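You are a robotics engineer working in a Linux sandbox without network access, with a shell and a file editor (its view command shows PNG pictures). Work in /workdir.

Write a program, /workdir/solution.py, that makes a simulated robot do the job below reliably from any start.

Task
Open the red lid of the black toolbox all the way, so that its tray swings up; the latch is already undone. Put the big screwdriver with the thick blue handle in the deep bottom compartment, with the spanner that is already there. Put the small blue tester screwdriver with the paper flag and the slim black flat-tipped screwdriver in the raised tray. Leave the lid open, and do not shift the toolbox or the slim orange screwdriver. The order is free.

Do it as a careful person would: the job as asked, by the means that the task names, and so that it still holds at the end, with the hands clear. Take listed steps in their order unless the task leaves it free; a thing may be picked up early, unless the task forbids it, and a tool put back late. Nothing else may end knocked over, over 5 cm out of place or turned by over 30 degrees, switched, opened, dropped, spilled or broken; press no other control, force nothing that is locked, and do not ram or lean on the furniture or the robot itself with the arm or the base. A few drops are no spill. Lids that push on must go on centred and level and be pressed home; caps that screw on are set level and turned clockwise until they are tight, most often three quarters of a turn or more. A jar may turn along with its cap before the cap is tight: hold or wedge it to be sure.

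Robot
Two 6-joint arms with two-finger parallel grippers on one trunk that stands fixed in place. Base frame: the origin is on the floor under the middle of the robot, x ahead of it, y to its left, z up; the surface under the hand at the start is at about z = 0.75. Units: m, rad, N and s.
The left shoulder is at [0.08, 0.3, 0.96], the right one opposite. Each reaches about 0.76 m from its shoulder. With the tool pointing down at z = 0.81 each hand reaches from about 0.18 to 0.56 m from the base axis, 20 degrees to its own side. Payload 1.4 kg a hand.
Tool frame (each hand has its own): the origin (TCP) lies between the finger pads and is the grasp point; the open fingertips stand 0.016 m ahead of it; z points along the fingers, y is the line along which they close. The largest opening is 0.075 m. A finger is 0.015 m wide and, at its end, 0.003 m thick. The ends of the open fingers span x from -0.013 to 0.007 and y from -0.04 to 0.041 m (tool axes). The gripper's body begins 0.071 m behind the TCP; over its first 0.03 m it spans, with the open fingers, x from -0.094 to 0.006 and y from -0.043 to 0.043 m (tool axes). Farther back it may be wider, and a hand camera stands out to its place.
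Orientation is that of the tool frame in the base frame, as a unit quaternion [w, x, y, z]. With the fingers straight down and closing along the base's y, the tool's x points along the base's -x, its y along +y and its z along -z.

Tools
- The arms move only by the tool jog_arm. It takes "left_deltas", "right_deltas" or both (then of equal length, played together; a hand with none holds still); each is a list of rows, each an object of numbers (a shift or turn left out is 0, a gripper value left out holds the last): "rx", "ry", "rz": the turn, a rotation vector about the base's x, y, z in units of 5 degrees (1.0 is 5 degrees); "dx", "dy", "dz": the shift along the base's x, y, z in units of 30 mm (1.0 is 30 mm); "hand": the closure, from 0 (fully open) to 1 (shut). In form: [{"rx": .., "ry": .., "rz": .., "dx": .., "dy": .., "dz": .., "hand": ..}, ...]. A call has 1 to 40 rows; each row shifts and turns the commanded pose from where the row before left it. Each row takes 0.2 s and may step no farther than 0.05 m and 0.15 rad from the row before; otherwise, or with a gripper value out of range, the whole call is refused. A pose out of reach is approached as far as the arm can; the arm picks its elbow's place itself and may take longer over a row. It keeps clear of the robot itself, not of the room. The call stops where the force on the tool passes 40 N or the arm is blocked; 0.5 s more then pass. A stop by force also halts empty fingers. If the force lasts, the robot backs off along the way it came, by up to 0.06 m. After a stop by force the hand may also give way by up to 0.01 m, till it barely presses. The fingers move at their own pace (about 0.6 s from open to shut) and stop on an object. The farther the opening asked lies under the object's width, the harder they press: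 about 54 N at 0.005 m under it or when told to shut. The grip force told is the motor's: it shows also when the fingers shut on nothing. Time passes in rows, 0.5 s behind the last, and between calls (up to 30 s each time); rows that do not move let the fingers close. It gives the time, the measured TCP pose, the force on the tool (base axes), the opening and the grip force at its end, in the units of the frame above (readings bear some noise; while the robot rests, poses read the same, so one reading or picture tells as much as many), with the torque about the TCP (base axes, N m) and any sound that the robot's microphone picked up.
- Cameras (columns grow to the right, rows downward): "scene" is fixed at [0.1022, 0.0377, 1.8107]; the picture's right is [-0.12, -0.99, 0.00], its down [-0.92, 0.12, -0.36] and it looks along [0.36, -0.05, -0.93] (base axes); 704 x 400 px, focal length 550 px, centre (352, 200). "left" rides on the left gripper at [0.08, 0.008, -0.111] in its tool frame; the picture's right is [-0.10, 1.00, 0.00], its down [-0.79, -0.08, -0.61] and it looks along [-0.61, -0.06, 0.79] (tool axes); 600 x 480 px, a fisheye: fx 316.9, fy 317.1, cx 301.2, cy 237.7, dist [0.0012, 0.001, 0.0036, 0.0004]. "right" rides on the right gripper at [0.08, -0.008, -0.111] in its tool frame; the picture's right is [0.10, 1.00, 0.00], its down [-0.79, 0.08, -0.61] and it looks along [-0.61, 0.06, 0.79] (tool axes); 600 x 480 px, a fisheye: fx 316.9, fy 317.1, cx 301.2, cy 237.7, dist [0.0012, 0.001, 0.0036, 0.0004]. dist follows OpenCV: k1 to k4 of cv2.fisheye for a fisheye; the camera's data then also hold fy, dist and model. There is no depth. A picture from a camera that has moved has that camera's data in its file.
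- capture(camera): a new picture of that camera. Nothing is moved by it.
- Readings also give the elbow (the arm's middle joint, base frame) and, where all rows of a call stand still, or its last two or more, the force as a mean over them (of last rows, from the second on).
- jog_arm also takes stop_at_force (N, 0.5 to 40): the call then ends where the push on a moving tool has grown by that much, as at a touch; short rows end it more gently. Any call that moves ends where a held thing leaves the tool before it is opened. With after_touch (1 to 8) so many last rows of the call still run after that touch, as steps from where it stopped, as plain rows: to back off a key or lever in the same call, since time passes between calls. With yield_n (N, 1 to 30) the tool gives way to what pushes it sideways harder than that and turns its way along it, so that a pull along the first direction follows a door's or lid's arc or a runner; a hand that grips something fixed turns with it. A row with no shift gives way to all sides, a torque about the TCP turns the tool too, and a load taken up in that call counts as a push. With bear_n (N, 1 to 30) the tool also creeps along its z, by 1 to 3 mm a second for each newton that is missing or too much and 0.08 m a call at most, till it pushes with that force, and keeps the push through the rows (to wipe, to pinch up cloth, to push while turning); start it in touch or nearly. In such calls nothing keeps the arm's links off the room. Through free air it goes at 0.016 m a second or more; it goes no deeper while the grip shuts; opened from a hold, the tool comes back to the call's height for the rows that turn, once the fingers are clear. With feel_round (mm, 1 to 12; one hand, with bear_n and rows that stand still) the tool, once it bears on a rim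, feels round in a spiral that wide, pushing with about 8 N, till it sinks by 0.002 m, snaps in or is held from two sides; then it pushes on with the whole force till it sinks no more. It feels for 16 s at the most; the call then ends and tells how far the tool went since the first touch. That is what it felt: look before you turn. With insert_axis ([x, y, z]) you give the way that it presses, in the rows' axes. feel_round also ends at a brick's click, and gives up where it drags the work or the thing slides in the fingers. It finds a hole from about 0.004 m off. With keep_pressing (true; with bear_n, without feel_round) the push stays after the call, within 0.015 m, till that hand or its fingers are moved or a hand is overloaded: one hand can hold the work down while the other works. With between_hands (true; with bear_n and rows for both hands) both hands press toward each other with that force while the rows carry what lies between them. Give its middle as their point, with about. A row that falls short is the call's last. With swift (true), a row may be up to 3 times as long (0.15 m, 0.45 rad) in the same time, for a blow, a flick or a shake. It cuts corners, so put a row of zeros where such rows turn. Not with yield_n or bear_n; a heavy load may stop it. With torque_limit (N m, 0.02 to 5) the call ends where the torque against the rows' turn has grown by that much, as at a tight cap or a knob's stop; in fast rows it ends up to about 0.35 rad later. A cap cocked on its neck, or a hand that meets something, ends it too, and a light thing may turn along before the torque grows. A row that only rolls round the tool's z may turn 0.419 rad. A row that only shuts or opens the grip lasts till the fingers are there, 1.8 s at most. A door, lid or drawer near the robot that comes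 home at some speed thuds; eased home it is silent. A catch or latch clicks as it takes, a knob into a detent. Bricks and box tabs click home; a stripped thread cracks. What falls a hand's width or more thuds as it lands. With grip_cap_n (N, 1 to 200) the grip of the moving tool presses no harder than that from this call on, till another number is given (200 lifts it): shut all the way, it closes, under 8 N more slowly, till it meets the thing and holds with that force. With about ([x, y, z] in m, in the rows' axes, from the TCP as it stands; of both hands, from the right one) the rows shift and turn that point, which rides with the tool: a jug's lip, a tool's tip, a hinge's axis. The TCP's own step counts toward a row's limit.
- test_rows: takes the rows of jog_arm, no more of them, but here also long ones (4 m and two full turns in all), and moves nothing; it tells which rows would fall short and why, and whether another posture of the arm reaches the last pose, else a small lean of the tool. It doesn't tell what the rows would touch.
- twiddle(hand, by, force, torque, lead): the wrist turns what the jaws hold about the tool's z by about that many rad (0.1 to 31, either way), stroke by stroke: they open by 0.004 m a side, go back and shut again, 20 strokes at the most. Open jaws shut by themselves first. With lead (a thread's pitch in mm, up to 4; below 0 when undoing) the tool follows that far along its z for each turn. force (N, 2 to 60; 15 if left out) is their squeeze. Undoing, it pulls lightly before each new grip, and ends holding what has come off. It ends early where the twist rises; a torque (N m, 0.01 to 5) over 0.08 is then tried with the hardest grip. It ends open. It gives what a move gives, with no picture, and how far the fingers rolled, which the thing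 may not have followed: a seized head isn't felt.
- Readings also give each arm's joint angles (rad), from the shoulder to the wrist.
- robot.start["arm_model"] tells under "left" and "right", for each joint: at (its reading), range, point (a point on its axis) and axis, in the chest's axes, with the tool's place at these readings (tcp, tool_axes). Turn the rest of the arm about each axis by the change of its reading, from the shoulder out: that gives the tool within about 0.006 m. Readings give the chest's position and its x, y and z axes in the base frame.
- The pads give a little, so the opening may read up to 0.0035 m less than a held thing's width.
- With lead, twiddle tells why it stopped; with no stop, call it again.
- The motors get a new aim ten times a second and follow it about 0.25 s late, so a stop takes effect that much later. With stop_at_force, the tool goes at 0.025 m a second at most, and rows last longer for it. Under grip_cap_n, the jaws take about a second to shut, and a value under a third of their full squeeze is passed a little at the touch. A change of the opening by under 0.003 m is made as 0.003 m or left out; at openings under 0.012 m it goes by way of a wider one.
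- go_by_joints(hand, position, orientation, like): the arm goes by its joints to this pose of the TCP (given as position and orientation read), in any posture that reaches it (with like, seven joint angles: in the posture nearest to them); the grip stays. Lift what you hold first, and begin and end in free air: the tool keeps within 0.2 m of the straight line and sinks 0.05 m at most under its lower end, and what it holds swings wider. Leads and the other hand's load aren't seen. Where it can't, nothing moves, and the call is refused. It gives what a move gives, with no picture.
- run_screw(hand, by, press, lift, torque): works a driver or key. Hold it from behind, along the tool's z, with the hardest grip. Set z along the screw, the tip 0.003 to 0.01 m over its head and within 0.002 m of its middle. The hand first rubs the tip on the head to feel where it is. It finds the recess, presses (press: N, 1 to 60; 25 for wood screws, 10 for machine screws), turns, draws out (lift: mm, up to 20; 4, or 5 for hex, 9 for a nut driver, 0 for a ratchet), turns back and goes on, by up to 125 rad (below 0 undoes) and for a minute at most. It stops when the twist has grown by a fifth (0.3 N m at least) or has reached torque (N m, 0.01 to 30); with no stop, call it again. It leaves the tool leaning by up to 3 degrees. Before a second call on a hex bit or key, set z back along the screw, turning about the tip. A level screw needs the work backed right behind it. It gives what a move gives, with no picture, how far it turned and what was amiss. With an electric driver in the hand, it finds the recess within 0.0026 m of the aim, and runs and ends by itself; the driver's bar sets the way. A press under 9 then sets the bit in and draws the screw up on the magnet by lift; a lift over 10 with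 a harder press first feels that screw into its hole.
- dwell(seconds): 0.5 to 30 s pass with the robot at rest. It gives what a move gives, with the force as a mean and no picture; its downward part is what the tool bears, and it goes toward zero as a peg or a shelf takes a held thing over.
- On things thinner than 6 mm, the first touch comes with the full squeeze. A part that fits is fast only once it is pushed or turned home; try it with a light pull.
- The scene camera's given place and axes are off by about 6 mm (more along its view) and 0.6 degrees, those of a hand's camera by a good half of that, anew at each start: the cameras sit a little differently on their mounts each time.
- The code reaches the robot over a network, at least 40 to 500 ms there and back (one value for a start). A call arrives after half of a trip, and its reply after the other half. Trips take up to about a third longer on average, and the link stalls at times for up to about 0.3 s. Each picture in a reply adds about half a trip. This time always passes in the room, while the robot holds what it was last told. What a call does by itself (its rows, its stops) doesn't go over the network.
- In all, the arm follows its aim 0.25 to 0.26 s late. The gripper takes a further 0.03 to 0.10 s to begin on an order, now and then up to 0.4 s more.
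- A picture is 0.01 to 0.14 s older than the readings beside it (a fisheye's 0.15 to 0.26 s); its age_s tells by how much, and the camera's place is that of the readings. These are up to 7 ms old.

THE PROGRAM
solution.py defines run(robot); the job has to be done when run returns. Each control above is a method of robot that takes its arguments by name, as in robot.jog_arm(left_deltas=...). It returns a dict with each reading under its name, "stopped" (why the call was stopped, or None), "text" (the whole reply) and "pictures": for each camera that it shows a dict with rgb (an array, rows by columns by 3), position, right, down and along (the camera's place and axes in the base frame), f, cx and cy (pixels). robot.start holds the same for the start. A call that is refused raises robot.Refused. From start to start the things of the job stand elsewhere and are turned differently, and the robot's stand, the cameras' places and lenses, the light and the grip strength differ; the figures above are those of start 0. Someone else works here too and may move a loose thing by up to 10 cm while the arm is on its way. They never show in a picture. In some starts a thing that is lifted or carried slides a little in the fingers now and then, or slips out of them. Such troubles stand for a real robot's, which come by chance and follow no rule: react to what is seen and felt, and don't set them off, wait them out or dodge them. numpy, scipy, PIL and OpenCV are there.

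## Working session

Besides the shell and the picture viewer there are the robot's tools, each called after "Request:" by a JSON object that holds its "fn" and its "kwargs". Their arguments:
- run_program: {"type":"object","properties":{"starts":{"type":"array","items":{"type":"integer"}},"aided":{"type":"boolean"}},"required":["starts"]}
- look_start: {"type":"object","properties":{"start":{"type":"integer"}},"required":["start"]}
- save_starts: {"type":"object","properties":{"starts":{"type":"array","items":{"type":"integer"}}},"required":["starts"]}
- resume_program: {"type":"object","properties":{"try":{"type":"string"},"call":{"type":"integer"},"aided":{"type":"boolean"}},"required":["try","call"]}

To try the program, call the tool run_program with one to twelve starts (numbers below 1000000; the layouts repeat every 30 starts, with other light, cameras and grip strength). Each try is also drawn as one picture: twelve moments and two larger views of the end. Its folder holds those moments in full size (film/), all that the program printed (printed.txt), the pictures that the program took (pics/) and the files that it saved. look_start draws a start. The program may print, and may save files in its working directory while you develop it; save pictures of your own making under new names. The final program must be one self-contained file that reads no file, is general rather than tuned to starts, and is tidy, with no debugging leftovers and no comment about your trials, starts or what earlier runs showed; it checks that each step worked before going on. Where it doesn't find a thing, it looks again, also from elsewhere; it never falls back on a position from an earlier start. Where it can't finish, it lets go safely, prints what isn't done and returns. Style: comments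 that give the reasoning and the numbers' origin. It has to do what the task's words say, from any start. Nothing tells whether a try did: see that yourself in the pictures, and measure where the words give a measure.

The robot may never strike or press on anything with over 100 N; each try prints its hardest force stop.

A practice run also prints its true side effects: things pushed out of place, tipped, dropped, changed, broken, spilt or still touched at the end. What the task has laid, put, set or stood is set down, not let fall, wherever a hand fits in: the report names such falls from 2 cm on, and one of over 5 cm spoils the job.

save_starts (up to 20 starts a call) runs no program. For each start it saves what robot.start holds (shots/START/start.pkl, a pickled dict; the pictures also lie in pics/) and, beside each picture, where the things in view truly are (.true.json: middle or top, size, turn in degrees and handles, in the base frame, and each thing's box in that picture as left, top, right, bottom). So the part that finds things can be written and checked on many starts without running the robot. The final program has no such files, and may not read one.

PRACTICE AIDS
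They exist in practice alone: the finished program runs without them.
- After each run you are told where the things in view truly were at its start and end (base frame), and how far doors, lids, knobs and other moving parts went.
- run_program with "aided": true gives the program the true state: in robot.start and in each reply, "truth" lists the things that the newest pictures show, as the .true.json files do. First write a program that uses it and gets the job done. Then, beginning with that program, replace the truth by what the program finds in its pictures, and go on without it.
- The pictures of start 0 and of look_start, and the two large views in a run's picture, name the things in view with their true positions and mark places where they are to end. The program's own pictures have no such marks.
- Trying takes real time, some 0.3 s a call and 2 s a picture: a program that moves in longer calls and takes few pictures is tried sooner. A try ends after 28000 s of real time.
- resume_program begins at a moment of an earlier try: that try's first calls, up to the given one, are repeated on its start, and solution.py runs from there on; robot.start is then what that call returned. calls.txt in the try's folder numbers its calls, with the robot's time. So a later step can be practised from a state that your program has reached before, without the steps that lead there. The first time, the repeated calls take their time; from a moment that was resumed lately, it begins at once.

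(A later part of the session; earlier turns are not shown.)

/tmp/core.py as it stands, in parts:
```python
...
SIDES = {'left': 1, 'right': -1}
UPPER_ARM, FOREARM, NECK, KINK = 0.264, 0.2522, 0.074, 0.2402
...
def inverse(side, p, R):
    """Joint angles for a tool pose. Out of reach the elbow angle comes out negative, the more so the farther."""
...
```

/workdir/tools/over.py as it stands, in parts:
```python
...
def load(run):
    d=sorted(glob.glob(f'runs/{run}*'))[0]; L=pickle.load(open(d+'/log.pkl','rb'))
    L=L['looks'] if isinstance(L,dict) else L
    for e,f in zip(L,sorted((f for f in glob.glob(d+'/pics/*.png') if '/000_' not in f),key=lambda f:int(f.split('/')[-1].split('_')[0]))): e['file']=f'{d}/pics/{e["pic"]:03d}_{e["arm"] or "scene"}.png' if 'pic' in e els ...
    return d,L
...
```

```bash
cd /workdir; cat > /tmp/j1.py <<'E'
import sys; sys.path.insert(0,'tools')
from over import *
M=pickle.load(open(glob.glob(f'runs/{sys.argv[1]}*')[0]+'/log.pkl','rb'))['moves']
np.set_printoptions(precision=0,suppress=True,linewidth=200,formatter={'float':lambda v:'%4.0f'%np.clip(v,-999,999)})
prev={}
for m in M:
    if 'after' not in m: continue
    side=SIDES[m['arm']]; cmd=inverse(side,*m['aim'])
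    j=m['joints']; q=np.array([-side*j[0],j[1],j[3]-KINK,j[4],side*(j[5]-np.pi/2),side*j[6]])
    if 'target' in m and int(sys.argv[2])<=m['n']<=int(sys.argv[3]) and m['arm'] in prev:
        print('%3d'%m['n'],m['arm'][0],'%2d'%len(m['rows']),'dcmd',(cmd-prev[m['arm']][0])*1e3,'dq',(m['after']-m['before'])*1e3,'dj',(q-prev[m['arm']][1])*1e3,'cmd-q',(cmd-m['after'])*1e3,'miss',(m['after']-m['target'])*1e3, 'el %.2f'%q[2])
    prev[m['arm']]=cmd,q
E
python3 /tmp/j1.py 010_start19 10 60; python3 /tmp/j1.py 010_start25 60 100
```

```text
 10 r 19 dcmd [ 120  124  999 -999 -410 -946] dq [ 125  130  999 -999 -412 -943] dj [ 124  131  999 -999 -410 -945] cmd-q [  -4    7    7  -13   -5   -7] miss [   5    5   -5   15   -1    4] el 2.00
 11 r  2 dcmd [  -5  -27    5  -15    9   -4] dq [ -10   -4   10  -27   10   -4] dj [  -9   -4   10  -28    7   -3] cmd-q [   0  -16    2   -1   -5   -7] miss [  -5    1    5  -12    8    0] el 2.01
 13 r  5 dcmd [ -43   97 -130   52   34   23] dq [ -40   70 -116   34   27    8] dj [ -40   72 -118   31   26    9] cmd-q [  -3   10  -12   17    3    7] miss [   3   -3   20  -33   -8   -3] el 1.89
 14 r  2 dcmd [  -3    3  -20   33    8    3] dq [  -6    5  -20   38   13    3] dj [  -5    3  -20   40   13    5] cmd-q [   0    8  -13   12   -2    7] miss [  -3    2    1    5    5   -0] el 1.87
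 15 r  2 dcmd [   3  -26   -1  -18   -7    0] dq [   1   -3  -10    4   -2    5] dj [   0   -1   -8    0    0    3] cmd-q [   2  -15   -4   -9   -8    3] miss [  -2   -1   -9    8    3    5] el 1.87
 16 r  2 dcmd [   2   25   15   -8   -3  -15] dq [   3    1    4  -13   -9  -11] dj [   2    1    3  -14   -9   -8] cmd-q [   2    8    7   -4   -2   -0] miss [   0   -0   -5   -5   -6   -7] el 1.87
 17 r  2 dcmd [  -0    0    5   21    5   15] dq [  -2    1    6   10    6   12] dj [   0    0    7   11    7    8] cmd-q [   3    8    5    8   -3    2] miss [  -1    1    2    5    0    5] el 1.88
 19 r  2 dcmd [   2  -24    0  -16   -1   -7] dq [   2   -1    4   -7   -0   -4] dj [   1   -1    4   -6   -2   -1] cmd-q [   2  -15    1   -2   -3   -1] miss [  -0   -0    4   -2    2    1] el 1.88
 21 r  2 dcmd [   2   -1  -17    1   -3   -1] dq [   1    0   -9   -1   -1   -1] dj [   2    0   -9    0    0   -4] cmd-q [   3  -16   -7    0   -5   -1] miss [  -1    1   -5   -2    2    0] el 1.87
 22 r  2 dcmd [   1    0   18    9   -2   -0] dq [   1   -1    9    1    2   -1] dj [   0    0    9    0    0    0] cmd-q [   3  -15    1    9   -9   -0] miss [  -0    0    4   -1    3   -1] el 1.88
 23 r  2 dcmd [  -0    0  -12    1   -3   -0] dq [   3   -0   -3   -0  -12   -0] dj [   2    0   -2    0  -10    0] cmd-q [   1  -15   -9   10   -0   -0] miss [   2   -0    1   -1   -8   -1] el 1.88
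 24 r  2 dcmd [ -15   37  -40   26   18    5] dq [ -12   11  -41   15   22    3] dj [ -12    8  -40   16   21    4] cmd-q [  -2   12   -8   20   -4    1] miss [   2   -3   -1  -10    2    1] el 1.84
 25 r  4 dcmd [ -14   17  -39   35   10    0] dq [ -10   23  -42   46   -0   -0] dj [ -11   27  -44   44    1    0] cmd-q [  -5    6   -5    9    6    1] miss [   4    5   -2   11  -11   -0] el 1.79
 26 r  3 dcmd [  -4  -57   16   14   11   -0] dq [  -3  -29    7   18   10    2] dj [  -3  -32    7   19   11    1] cmd-q [  -6  -22    3    5    7   -0] miss [   1    7   -2    4   -0    1] el 1.80
 27 r  4 dcmd [  -2  -40    6   25    1   -2] dq [  -2  -32    6   30    4    0] dj [  -2  -33    7   33    3    0] cmd-q [  -6  -30    2   -0    4   -2] miss [  -0    8    1    5    2    1] el 1.81
 28 r  5 dcmd [  -3  -54  -12   44    1   -1] dq [  -6  -63    0   46    8    1] dj [  -5  -63    2   46    7    0] cmd-q [  -3  -21  -10   -3   -3   -4] miss [  -3   -9    4    2    7    2] el 1.81
 29 r  4 dcmd [  -4  -43  -25   69    7   -1] dq [  -2  -37  -20   63    1   -2] dj [  -2  -36  -21   61    0    0] cmd-q [  -4  -26  -14    3    2   -4] miss [   1    5    4   -6    2   -0] el 1.79
 30 r  6 dcmd [ -14  -50  -55  101   12    7] dq [ -16  -54  -56  105   16    1] dj [ -16  -55  -56  106   18    0] cmd-q [  -3  -23  -12   -1   -2    2] miss [  -2   -3   -1    4    6   -1] el 1.73
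 31 r  5 dcmd [ -14  -18  -75   92   10    3] dq [ -16  -20  -72   84   14    1] dj [ -16  -19  -73   86   12    2] cmd-q [  -1  -21  -15    6   -6    4] miss [  -2   -2    3   -7    5   -2] el 1.66
 32 r  5 dcmd [ -16   33 -101  101   14    4] dq [ -16    1 -101   95   12   11] dj [ -17    2 -102   90   12   10] cmd-q [  -1   11  -15   12   -4   -3] miss [   0   -4   -0   -6   -2    7] el 1.56
 33 r  4 dcmd [ -27   85 -147   71   29   -5] dq [ -24   74 -156   47   25   -6] dj [ -23   73 -157   49   25   -6] cmd-q [  -4   22   -6   36   -0   -3] miss [   3  -12   -9  -24   -4   -1] el 1.40
 34 r  6 dcmd [ -44  171 -288  152   44    5] dq [ -45  175 -280  176   44    1] dj [ -45  177 -281  178   43    3] cmd-q [  -3   18  -14   12    1    2] miss [  -1    4    8   16   -1   -5] el 1.12
 35 r  7 dcmd [ -42  308 -577  238   44    9] dq [ -43  303 -560  226   45    7] dj [ -42  303 -563  229   47    5] cmd-q [  -2   24  -30   25   -1    4] miss [  -1   -6   17  -12    2   -2] el 0.56
 36 r 16 dcmd [ 149 -673  999 -530 -144  -20] dq [ 145 -636  999 -504 -140   -9] dj [ 143 -637  999 -510 -141   -7] cmd-q [   2  -14    1   -1   -4   -7] miss [   1   -7    2   -1    4    4] el 1.71
 37 r 33 dcmd [-999 -266 -435  999  498  999] dq [-999 -276 -410  999  493  999] dj [-999 -281 -401  999  492  999] cmd-q [   1   -4  -25   14    1    3] miss [  -3  -10   -6   11   -2    1] el 1.30
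 41 r  1 dcmd [   0    0    0    0    0    0] dq [   2   -1    4   -6   -2   -1] dj [   2    2    0   -4    0    0] cmd-q [   2   13   -5   -1   -1   10] miss [   0   10  -20    1   -4   -7] el 0.68
 43 r  5 dcmd [  13  168 -236  102   24   45] dq [  11  169 -237   95   16   45] dj [  12  166 -233   91   16   44] cmd-q [   4   12   -4    6    7   11] miss [  -2    1   -1    8   -6   -1] el 0.45
 44 r  2 dcmd [   2  -18    1  -15    6    1] dq [   4   -3   -9   -1    4    7] dj [   3    0  -15    4    3    7] cmd-q [   2   -2    6   -9    9    4] miss [   2   -2   -9    8   -2    7] el 0.43
 45 r  2 dcmd [  -3   16    4   -8    2  -18] dq [  -2    5   -2   -6    7  -12] dj [  -1    3    1   -7    4  -12] cmd-q [   1    9   12  -11    4   -2] miss [  -0    3  -11    2    5   -5] el 0.43
 46 r  2 dcmd [   0  -15   11   -2  -10   18] dq [   0   -0    0   -1   -5   12] dj [   0    2   -3    0   -4   12] cmd-q [   1   -5   23  -11   -1    4] miss [   0    3  -11    0    0    7] el 0.43
 47 r  2 dcmd [  -0   -3   11   -0   -0  -12] dq [  -1    1   19   -9   -1   -5] dj [   0    2   17   -5    0   -3] cmd-q [   2   -9   15   -3    0   -3] miss [  -1    3    8   -9   -1    1] el 0.45
 48 r  2 dcmd [  -0   -3  -27   17    5   -1] dq [   1   -3   -1   10   -0    1] dj [   0   -4    0    8    0    0] cmd-q [   1   -9  -11    4    5   -6] miss [   0    0    8    2   -1    3] el 0.45
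 49 r  2 dcmd [   7   70  -96   33   -7   -8] dq [   3   46 -108   31   -2   -9] dj [   3   46 -108   32   -3   -9] cmd-q [   5   15    0    5    1   -5] miss [  -3   -6  -12   -1   -1   -1] el 0.34
 51 r  5 dcmd [ -19 -163  189  -48   11   22] dq [ -14 -145  214  -55    9   13] dj [ -14 -145  212  -52    8   14] cmd-q [   0  -24   18  -10    0    2] miss [   1   15   -3   -1    5    2] el 0.52
 62 r 12 dcmd [  82  575  -32    2  327  666] dq [  84  576  -47   16  310  649] dj [  86  576  -45   14  311  649] cmd-q [   5    6   17  -15    7    4] miss [   3    3  -16   16   -3    0] el 0.75
 64 r  5 dcmd [  -6   36   39  -75    2    9] dq [  -2   35   44  -82    3    6] dj [  -2   35   45  -82    0    7] cmd-q [   2    7   13   -8    6    7] miss [  -0   -1  -11   11    1   -3] el 0.80
 65 r  2 dcmd [   0    1   11  -11   -1    3] dq [  -2   -1   17  -16   -0    2] dj [   0    0   14  -15    0    2] cmd-q [   4    8    6   -2    5    8] miss [  -2   -2    7   -5    1   -1] el 0.81
 66 r  2 dcmd [   4    4   11  -16    0    0] dq [   3   -1   10  -14    2   10] dj [   2    2    9  -13    5   11] cmd-q [   5   13    7   -4    3   -2] miss [   1   -6   -1    1    3   10] el 0.82
 67 r  2 dcmd [   0    5    3   -8  -18  -21] dq [   1    3   10  -11  -11  -17] dj [   0    3    9  -10  -11  -16] cmd-q [   4   14   -0   -1   -4   -6] miss [   1   -8    7   -2   -8   -7] el 0.83
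 68 r  2 dcmd [  -3    5   14   -8   18   21] dq [  -2    2   -3    2    4    8] dj [  -2    0    2    0    4    7] cmd-q [   2   18   16  -10   10    7] miss [  -0  -11    2    8   -4    1] el 0.83
 69 r  2 dcmd [   0    5    2   -8   -0  -21] dq [  -1   -1    3   -4   -0   -4] dj [   0    0    0   -2    0   -4] cmd-q [   3   24   15  -14   10  -10] miss [  -1  -17    2   12   -4   -3] el 0.83
 71 r  5 dcmd [  -2  -66  -64  110   -4   20] dq [  -1  -23  -41   89    0    7] dj [   0  -23  -39   87    0    7] cmd-q [   0  -19   -7    6    9    6] miss [   2    7   24   -5   -3    2] el 0.79
 72 r 29 dcmd [-374    1 -178 -130  -62 -999] dq [-367  -31 -172 -118  -54 -999] dj [-367  -31 -174 -117  -54 -999] cmd-q [  -6   13  -13   -7    0   -4] miss [   6   -6    6    4  -12   -9] el 0.62
 74 r  7 dcmd [ -18  104  -14  -50    7  -47] dq [ -21  117  -37  -44    3  -54] dj [ -21  119  -40  -42    2  -52] cmd-q [  -3    0   10  -13    5    3] miss [  -3   13  -23    6    4    3] el 0.58
 76 r  4 dcmd [  11   22    2  -44  -14    3] dq [   5   23  -10  -24   -5    2] dj [   6   22   -9  -26   -5    2] cmd-q [   2   -1   22  -33   -4    4] miss [   4    1  -16   20    4   -0] el 0.57
 78 r  4 dcmd [  -2  -72   19   68   -4   -1] dq [   1  -52   39   33   -6    1] dj [   0  -53   42   31   -4    0] cmd-q [   1  -17   -3    5   -2    3] miss [   1   -2   25    1   -2    1] el 0.61
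 79 r 10 dcmd [  67 -206  -50  153   -5  150] dq [  63 -236   -4  129  -12  153] dj [  63 -235   -5  131  -14  152] cmd-q [   6   12  -49   28    5    0] miss [  -4  -30   57  -26   -1    4] el 0.60
 81 r 28 dcmd [-999 -565  739  -83   55  999] dq [-999 -535  676  -52   57  999] dj [-999 -541  686  -59   60  999] cmd-q [   3  -17   14   -3    2    8] miss [  -6   31  -20  -31    5  -10] el 1.29
 84 l 27 dcmd [-999  810 -566 -623 -412 -669] dq [-999  797 -574 -618 -411 -676] dj [-999  798 -578 -616 -409 -675] cmd-q [  -2    8   -2   -1   -6   -1] miss [  -2   -3    1    3   -2  -10] el 0.74
 86 l  5 dcmd [ -24  176 -256   73   13   26] dq [ -23  162 -223   46    5   19] dj [ -23  162 -222   44    2   17] cmd-q [  -3   23  -35   26    2    6] miss [   1  -14   33  -30   -2    0] el 0.52
 87 l  2 dcmd [  -9   69 -129   69    7    8] dq [  -6   71 -141   82    1    3] dj [  -7   74 -145   83    2    4] cmd-q [  -6   20  -23   13    9   10] miss [   3    2  -12   13   -6   -4] el 0.37
 88 l  2 dcmd [   0    4   36  -35    0   -0] dq [  -1    1   24  -30    1    6] dj [  -1    0   27  -31    2    7] cmd-q [  -5   23  -11    8    8    4] miss [   2   -0    8   -9   -6    2] el 0.40
 89 l  2 dcmd [   0    4  -29   20    0   -7] dq [  -1    4   -5    7    4   -1] dj [   0    1   -4    7    3   -2] cmd-q [  -4   24  -35   21    4   -2] miss [   2   -1    0    5   -2    1] el 0.40
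 90 l  2 dcmd [   0    4   35  -35    0   -0] dq [  -0  -16   42  -38   -1    1] dj [   0  -10   31  -30    0    0] cmd-q [  -4   44  -42   24    5   -3] miss [   1  -22   39  -25   -3    2] el 0.43
 91 l  2 dcmd [   0    5  -30   20    0   -0] dq [  -0   13  -29   23    2   -1] dj [   0   12  -26   20    0    0] cmd-q [  -4   36  -42   21    3   -3] miss [   1  -13    7    5   -1    1] el 0.40
 92 l  2 dcmd [   0    5    2  -34    0   -0] dq [   0    7  -12  -28    1   -2] dj [  -2    7  -12  -28    2    0] cmd-q [  -4   34  -28   14    3   -1] miss [   1  -11   -7  -15   -0   -0] el 0.39
 94 l  5 dcmd [  32 -193  231  -64  -21  -20] dq [  32 -153  214  -61  -12  -24] dj [  31 -151  214  -61  -11  -24] cmd-q [  -3  -15   -4    2    1    0] miss [  10    5    1   -3   -7   -1] el 0.60
 95 l 33 dcmd [-907   14   40 -211  330  555] dq [-906  -24   40 -207  327  545] dj [-906  -23   40 -208  325  544] cmd-q [  -4   23   -4   -2    4   10] miss [   2    0    1    4   -2   -4] el 0.64
 97 l  3 dcmd [ -29  -67  101  -31    9   20] dq [ -32  -22  108  -34   15   25] dj [ -29  -23  107  -30   14   25] cmd-q [  -2  -23  -12    0   -1    5] miss [  -3    8    7   -3    5    5] el 0.75
 99 l  4 dcmd [   0  113 -134   57   -1   -8] dq [  -1   78 -136   56   -1    1] dj [  -2   79 -135   53   -2    0] cmd-q [  -0   12  -10    2   -1   -4] miss [  -2   11  -26   23    2    3] el 0.61
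```

```bash
cd /workdir; ls; wc -l src/*.py tools/*; cat tools/build.sh; cat src/a_geometry.py
```

```text
pics
runs
shots
solution.py
src
start0
tools
   270 src/a_geometry.py
   316 src/b_vision.py
   229 src/c_robot.py
   229 src/d_plan.py
   177 src/e_job.py
    49 tools/base.py
    11 tools/build.sh
    30 tools/cal.py
    25 tools/cam.py
    92 tools/dev.py
    24 tools/e1.py
    14 tools/e2.py
    14 tools/e3.py
    37 tools/e4.py
    45 tools/e5.py
    78 tools/fingers.py
   102 tools/fit.py
    67 tools/fit2.py
    30 tools/kin.py
     3 tools/mk.sh
    14 tools/mont.py
    66 tools/over.py
    35 tools/shape.py
    42 tools/shape2.py
    33 tools/shape3.py
    15 tools/truth_table.py
  2047 total
#!/bin/bash
# build.sh [dev]: joins the parts into solution.py
cd /workdir
python3 - "$@" <<'P'
import sys,glob
parts=[open(f).read().strip('\n') for f in sorted(glob.glob('src/[a-e]_*.py'))]
s='\n\n\n'.join(parts)+'\n'
open('/tmp/core.py','w').write(s)
for extra in sys.argv[1:]: s+='\n\n'+open(f'tools/{extra}.py').read()
open('solution.py','w').write(s)
P
"""Opens the toolbox and stows three screwdrivers in it.

The arms' readings are off by millimetres and degrees, and the box is so light that a finger drags it. So the box
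itself serves as the calibration target: every picture of it refines one estimate of the box's place and of the arms'
and cameras' errors. Grasps, places and paths are then planned against a model of the box and the hands.

Lengths are in metres and angles in radians, except in tables that are marked as mm.
"""
from dataclasses import dataclass
from itertools import product

import cv2
import numpy as np
from scipy.interpolate import BSpline
from scipy.ndimage import map_coordinates
from scipy.optimize import minimize
from scipy.spatial import ConvexHull
from scipy.spatial.transform import Rotation

MM, DEG = 0.001, np.pi / 180
TABLE = 0.75
UP = np.array([0.0, 0.0, 1.0])


class Setback(Exception):
    """A step did not work out; the job goes on with a fresh look."""


# ---------------------------------------------------------------------------------------------------------- geometry
# These helpers take single values or stacks of them alike.

def turn(axis, angle):
    """Rotation about the x (0), y (1) or z (2) axis."""
    i, j = (axis + 1) % 3, (axis + 2) % 3
    R = np.zeros(np.shape(angle) + (3, 3))
    R[..., axis, axis] = 1
    R[..., i, i] = R[..., j, j] = np.cos(angle)
    R[..., j, i] = np.sin(angle)
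    R[..., i, j] = -np.sin(angle)
    return R


def spin(vector):
    return Rotation.from_rotvec(vector).as_matrix()


def rotvec(R):
    return Rotation.from_matrix(R).as_rotvec()


def apply(R, v):
    return (R @ np.asarray(v)[..., None])[..., 0]


def vec(*parts):
    return np.stack(np.broadcast_arrays(*parts), -1).astype(float)


def norm(v):
    return np.sqrt((v * v).sum(-1))


def unit(v):
    return v / (norm(v)[..., None] + 1e-12)


def over(x):
    return np.maximum(x, 0)


def lowest(cost, low, high, starts, rounds=40):
    """Minimises a cost that takes a stack of parameter rows, from each start. Returns (cost, parameters)."""
    low, span = np.asarray(low, float), np.asarray(high, float) - low
    probe = np.vstack([np.zeros(len(low)), 1e-4 * np.eye(len(low))])

    def with_slope(u):
        c = cost(low + (u + probe) * span)
        return c[0], (c[1:] - c[0]) / 1e-4

    fits = [minimize(with_slope, np.clip((s - low) / (span + 1e-12), 0, 1), jac=True, method='L-BFGS-B',
                     bounds=[(0, 1)] * len(low), options={'maxiter': rounds, 'maxfun': 2 * rounds, 'ftol': 1e-4})
            for s in starts]
    best = min(fits, key=lambda fit: fit.fun)
    return best.fun, low + best.x * span


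def search(cost, low, high, samples=300, keep=3):
    """The same for a cost with several valleys: starts from the best of many random samples."""
    rows = np.random.default_rng(0).uniform(low, high, (samples, len(low)))
    return lowest(cost, low, high, rows[np.argsort(cost(rows))[:keep]])


# -------------------------------------------------------------------------------------------------------- kinematics
# Link lengths and ranges are those of robot.start["arm_model"]. The joints are: swing about the vertical, shoulder
# pitch, elbow (0 is straight), wrist pitch, wrist yaw and tool roll.

SIDES = {'left': 1, 'right': -1}
UPPER_ARM, FOREARM, NECK, KINK = 0.264, 0.2522, 0.074, 0.2402
WRIST = np.array([-0.0443, 0, -0.167])          # where the last two axes cross, in the tool frame
DOWN = np.diag([-1.0, 1.0, -1.0])               # the tool pointing straight down
JOINT_HIGH = np.array([2.0, 2.059, 2.81, 1.536, 1.45, 2.059])
JOINT_LOW = np.array([-2.0, -1.536, 0.0, -1.536, -1.45, -2.059])


def shoulder(side):
    return np.array([0.06, 0.3 * side, 0.96])


def forward(side, q):
    """Tool position and orientation for joint angles, and the places of elbow, wrist pitch and wrist."""
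    a = q[..., 1]
    b = a + q[..., 2]
    c = b + KINK + q[..., 3]
    out = 0.02 + np.cumsum(vec(UPPER_ARM * np.sin(a), FOREARM * np.sin(b), NECK * np.sin(c)), -1)
    up = np.cumsum(vec(UPPER_ARM * np.cos(a), FOREARM * np.cos(b), NECK * np.cos(c)), -1)
    links = shoulder(side) + vec(out * np.cos(q[..., :1]), out * np.sin(q[..., :1]), up)
    R = turn(2, q[..., 0]) @ turn(1, c - np.pi) @ turn(0, q[..., 4]) @ turn(2, q[..., 5]) @ DOWN
    return links[..., 2, :] - R @ WRIST, R, links


def inverse(side, p, R):
    """Joint angles for a tool pose. Out of reach the elbow angle comes out negative, the more so the farther."""
    w = p + R @ WRIST - shoulder(side)
    swing = np.arctan2(w[..., 1], w[..., 0])
    M = turn(2, -swing) @ R @ DOWN
    c = np.pi + np.arctan2(M[..., 0, 2], M[..., 2, 2])
    x = np.hypot(w[..., 0], w[..., 1]) - 0.02 - NECK * np.sin(c)
    z = w[..., 2] - NECK * np.cos(c)
    cos = (x * x + z * z - UPPER_ARM ** 2 - FOREARM ** 2) / (2 * UPPER_ARM * FOREARM)
    elbow = np.arccos(np.clip(cos, -1, 1))
    a = np.arctan2(x, z) - np.arctan2(FOREARM * np.sin(elbow), UPPER_ARM + FOREARM * np.cos(elbow))
    return vec(swing, a, elbow - np.sqrt(2 * over(cos - 1)), c - a - elbow - KINK,
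               -np.arcsin(np.clip(M[..., 1, 2], -1, 1)), np.arctan2(M[..., 1, 0], M[..., 1, 1]))


def spare(q):
    """How far each joint is from its limit. For the elbow this is the reach that is left, 0.1 for each 10 mm."""
    room = np.minimum(q - JOINT_LOW, JOINT_HIGH - q)
    room[..., 2] = np.minimum(0.645 * q[..., 2] * abs(q[..., 2]), JOINT_HIGH[2] - q[..., 2])
    return room


def attitude(heading, pitch=0.0, lean=0.0):
    """The tool over a rod that lies along heading: pitched along the rod, and leaning about it."""
    return turn(2, heading) @ turn(0, lean) @ turn(1, -np.asarray(pitch)) @ DOWN


# ------------------------------------------------------------------------------------------------------------ shapes
# The hand, in mm in the tool frame. The body is as the robot's data sheet gives it. The fingers are wedges, measured
# in the hand cameras' pictures; each row is a section: its z, its far edge in x (the near one is at 7), its thickness.

FULL_OPENING = 0.075
FINGER = np.array([[14.5, -5, 3], [5, -13, 4], [-5, -21, 5], [-16, -28, 8], [-28, -36, 13], [-40, -43, 18],
                   [-52, -52, 22], [-65, -60, 22]]) * MM
TIP_CORNERS = np.array([[7, 0, 14.5], [-5, 0, 14.5]]) * MM
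BODY_BALLS = np.array(
    [[x, y, -84, 16] for x in (-80, -56, -32, -8) for y in (-29, -10, 10, 29)]
    + [[x, y, z, 0] for x in (-94, -61, -27, 6) for y in (-43, 43) for z in (-68, -100)]
    + [[-44, 0, -125, 36], [88, 0, -121, 22]]                           # roll motor and camera
    + [[x, 0, -125, 11] for x in (0, 20, 40, 60)]) * MM                 # the camera's stalk
CAMERA = np.array([88, 0, -121]) * MM
LINK_RADIUS = 0.045


def hand_balls(opening):
    """Rows of (x, y, z, radius) that cover a hand; the fingers come first."""
    fingers = [[x, s * (opening / 2 + thick - MM), z, MM]
               for z, far, thick in FINGER for x in np.linspace(far, 7 * MM, 3) for s in (1, -1)]
    return np.vstack([fingers, BODY_BALLS])


def hand_parts(opening):
    """Corners of the convex parts that the hand's own camera sees: the two fingers and the body."""
    fingers = [[[x, s * (opening / 2 + y), z] for z, far, thick in FINGER for x in (far, 7 * MM) for y in (0, thick)]
               for s in (1, -1)]
    body = [[x, y, z] for x in (-0.094, 0.008) for y in (-0.06, 0.06) for z in (-0.063, -0.15)]
    return [np.array(part) for part in (*fingers, body)]


FINGER_BALLS = 6 * len(FINGER)

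# The toolbox, in mm, measured by fitting pictures taken from several sides. Its frame stands on the table under the
# middle of the shut lid, with x toward the hinge. Blocks are (x0, x1, y0, y1, z0, z1) and mirrored in y.
HINGE = np.array([75, 0, 95]) * MM
LID_RADIUS = 0.145                              # from the hinge to the lid's front face; the catch stands out 8 mm more
LID_OPEN = 120 * DEG
LATCH = [-92, -69, -24, 24, 48, 86]
SHUT_BLOCKS = np.array([[-70, 78, -139, 139, 0, 135], [-78, -70, -17, 17, 95, 103], LATCH]) * MM
OPEN_BLOCKS = np.array([
    [-70, -63, -139, 139, 0, 95], [61, 78, -139, 139, 0, 97], [-70, 78, 126, 139, 0, 95], LATCH,        # walls
    [-63, 61, -126, 126, 0, 4], [-8, 16, -105, 105, 0, 14],                                             # floor, spanner
    [47, 51, -126, 126, 109, 136], [115, 120, -126, 126, 109, 136], [47, 120, 120, 126, 109, 136],      # tray walls
    [47, 120, -126, 126, 109, 112], [20, 60, 126, 136, 80, 122]]) * MM                                  # its floor, links
LID_BLOCKS = np.array([[-64, 64, -132, 132, 124, 135], [-78, -64, -138, 138, 95, 125],                  # as if shut
                       [-70, 70, 131, 138, 95, 125]]) * MM
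# Where a screwdriver's middle may be laid: ranges of x and y, the floor's height, and the most that it may lie askew.
# The tray's left end is kept free for the bits that lie there.
BAYS = {'bottom': ((-0.05, 0.045), (-0.035, 0.04), 0.004, 35 * DEG),
        'tray': ((0.06, 0.106), (-0.04, 0.005), 0.112, 8 * DEG),
        'table': ((-0.22, 0.05), (-0.35, 0.35), 0.0, 180 * DEG)}


class DistanceField:
    """Signed distance to the toolbox, shut or open, tabulated every 2.5 mm out to 80 mm from it."""
    CELL, CORNER, CELLS = 0.0025, np.array([-0.175, 0.0, 0.0]), (182, 89, 128)

    def __init__(self, is_open):
        grid = self.CORNER + self.CELL * np.moveaxis(np.indices(self.CELLS), 0, -1)
        self.table = self.to_blocks(grid, OPEN_BLOCKS if is_open else SHUT_BLOCKS)
        if is_open:
            self.table = np.minimum(self.table, self.to_blocks(HINGE + (grid - HINGE) @ turn(1, LID_OPEN), LID_BLOCKS))

    @staticmethod
    def to_blocks(points, blocks):
        nearest = np.inf
        for block in blocks:
            dx, dy, dz = (np.maximum(block[2 * k] - points[..., k], points[..., k] - block[2 * k + 1]) for k in range(3))
            inside = np.minimum(np.maximum(np.maximum(dx, dy), dz), 0)
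            nearest = np.minimum(nearest, np.sqrt(over(dx) ** 2 + over(dy) ** 2 + over(dz) ** 2) + inside)
        return nearest

    def __call__(self, points):
        cells = (vec(points[..., 0], abs(points[..., 1]), points[..., 2]) - self.CORNER) / self.CELL
        return map_coordinates(self.table, np.moveaxis(cells, -1, 0), order=1, mode='nearest')


class Screwdriver:
    """A screwdriver's shape and, once it has been seen, its place: the middle of its length and its tip's heading."""

    def __init__(self, name, bay, grip, sections):
        """sections: (from, to, radius, colour) in mm along its axis; grip: where on the axis it is taken."""
        self.name, self.bay, self.grip = name, bay, grip * MM
        stations = [(s, radius, colour) for a, b, radius, colour in sections
                    for s in np.arange(a + 4, b, 8.0)]
        self.along = np.array([s[0] for s in stations]) * MM
        self.radius = np.array([s[1] for s in stations]) * MM
        self.colour = np.array([s[2] for s in stations])
        self.thickness = 2 * self.radius.max()
        self.middle = self.heading = None
        self.stowed = False

    def axis(self):
        return turn(2, self.heading)[:, 0]

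    def handle(self):
        return self.middle + self.grip * self.axis()

    def balls(self, middle, axis):
        """Rows of (x, y, z, radius) that cover it when it lies so."""
        points = middle[..., None, :] + self.along[::2, None] * axis[..., None, :]
        return np.concatenate([points, np.broadcast_to(self.radius[::2, None], points.shape[:-1] + (1,))], -1)

    def distance(self, points):
        offset = points - self.middle
        along = np.clip(offset @ self.axis(), self.along[0], self.along[-1])
        return norm(offset - along[..., None] * self.axis()) - np.interp(along, self.along, self.radius)


def screwdrivers():
    """Measured in pictures from above. They are taken by the handle, as near their balance point as it is thick."""
    return [
        Screwdriver('the big blue screwdriver', 'bottom', -38,
                    [(-79, -31, 12.5, 'blue'), (-31, -15, 11, 'blue'), (-15, 9, 9, 'blue'), (9, 79, 2.3, 'metal')]),
        Screwdriver('the slim black screwdriver', 'tray', -26, [(-67, 3, 5.2, 'black'), (3, 67, 1.7, 'metal')]),
        Screwdriver('the blue tester', 'tray', -34,
                    [(-68, -60, 6.5, 'orange'), (-58, -18, 7, 'blue'), (-18, 6, 4.5, 'blue'), (20, 52, 3, 'blue'),
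                     (52, 68, 1.3, 'metal')]),
        Screwdriver('the orange screwdriver', None, -26, [(-68, 2, 5.2, 'orange'), (2, 68, 1.7, 'metal')])]
```

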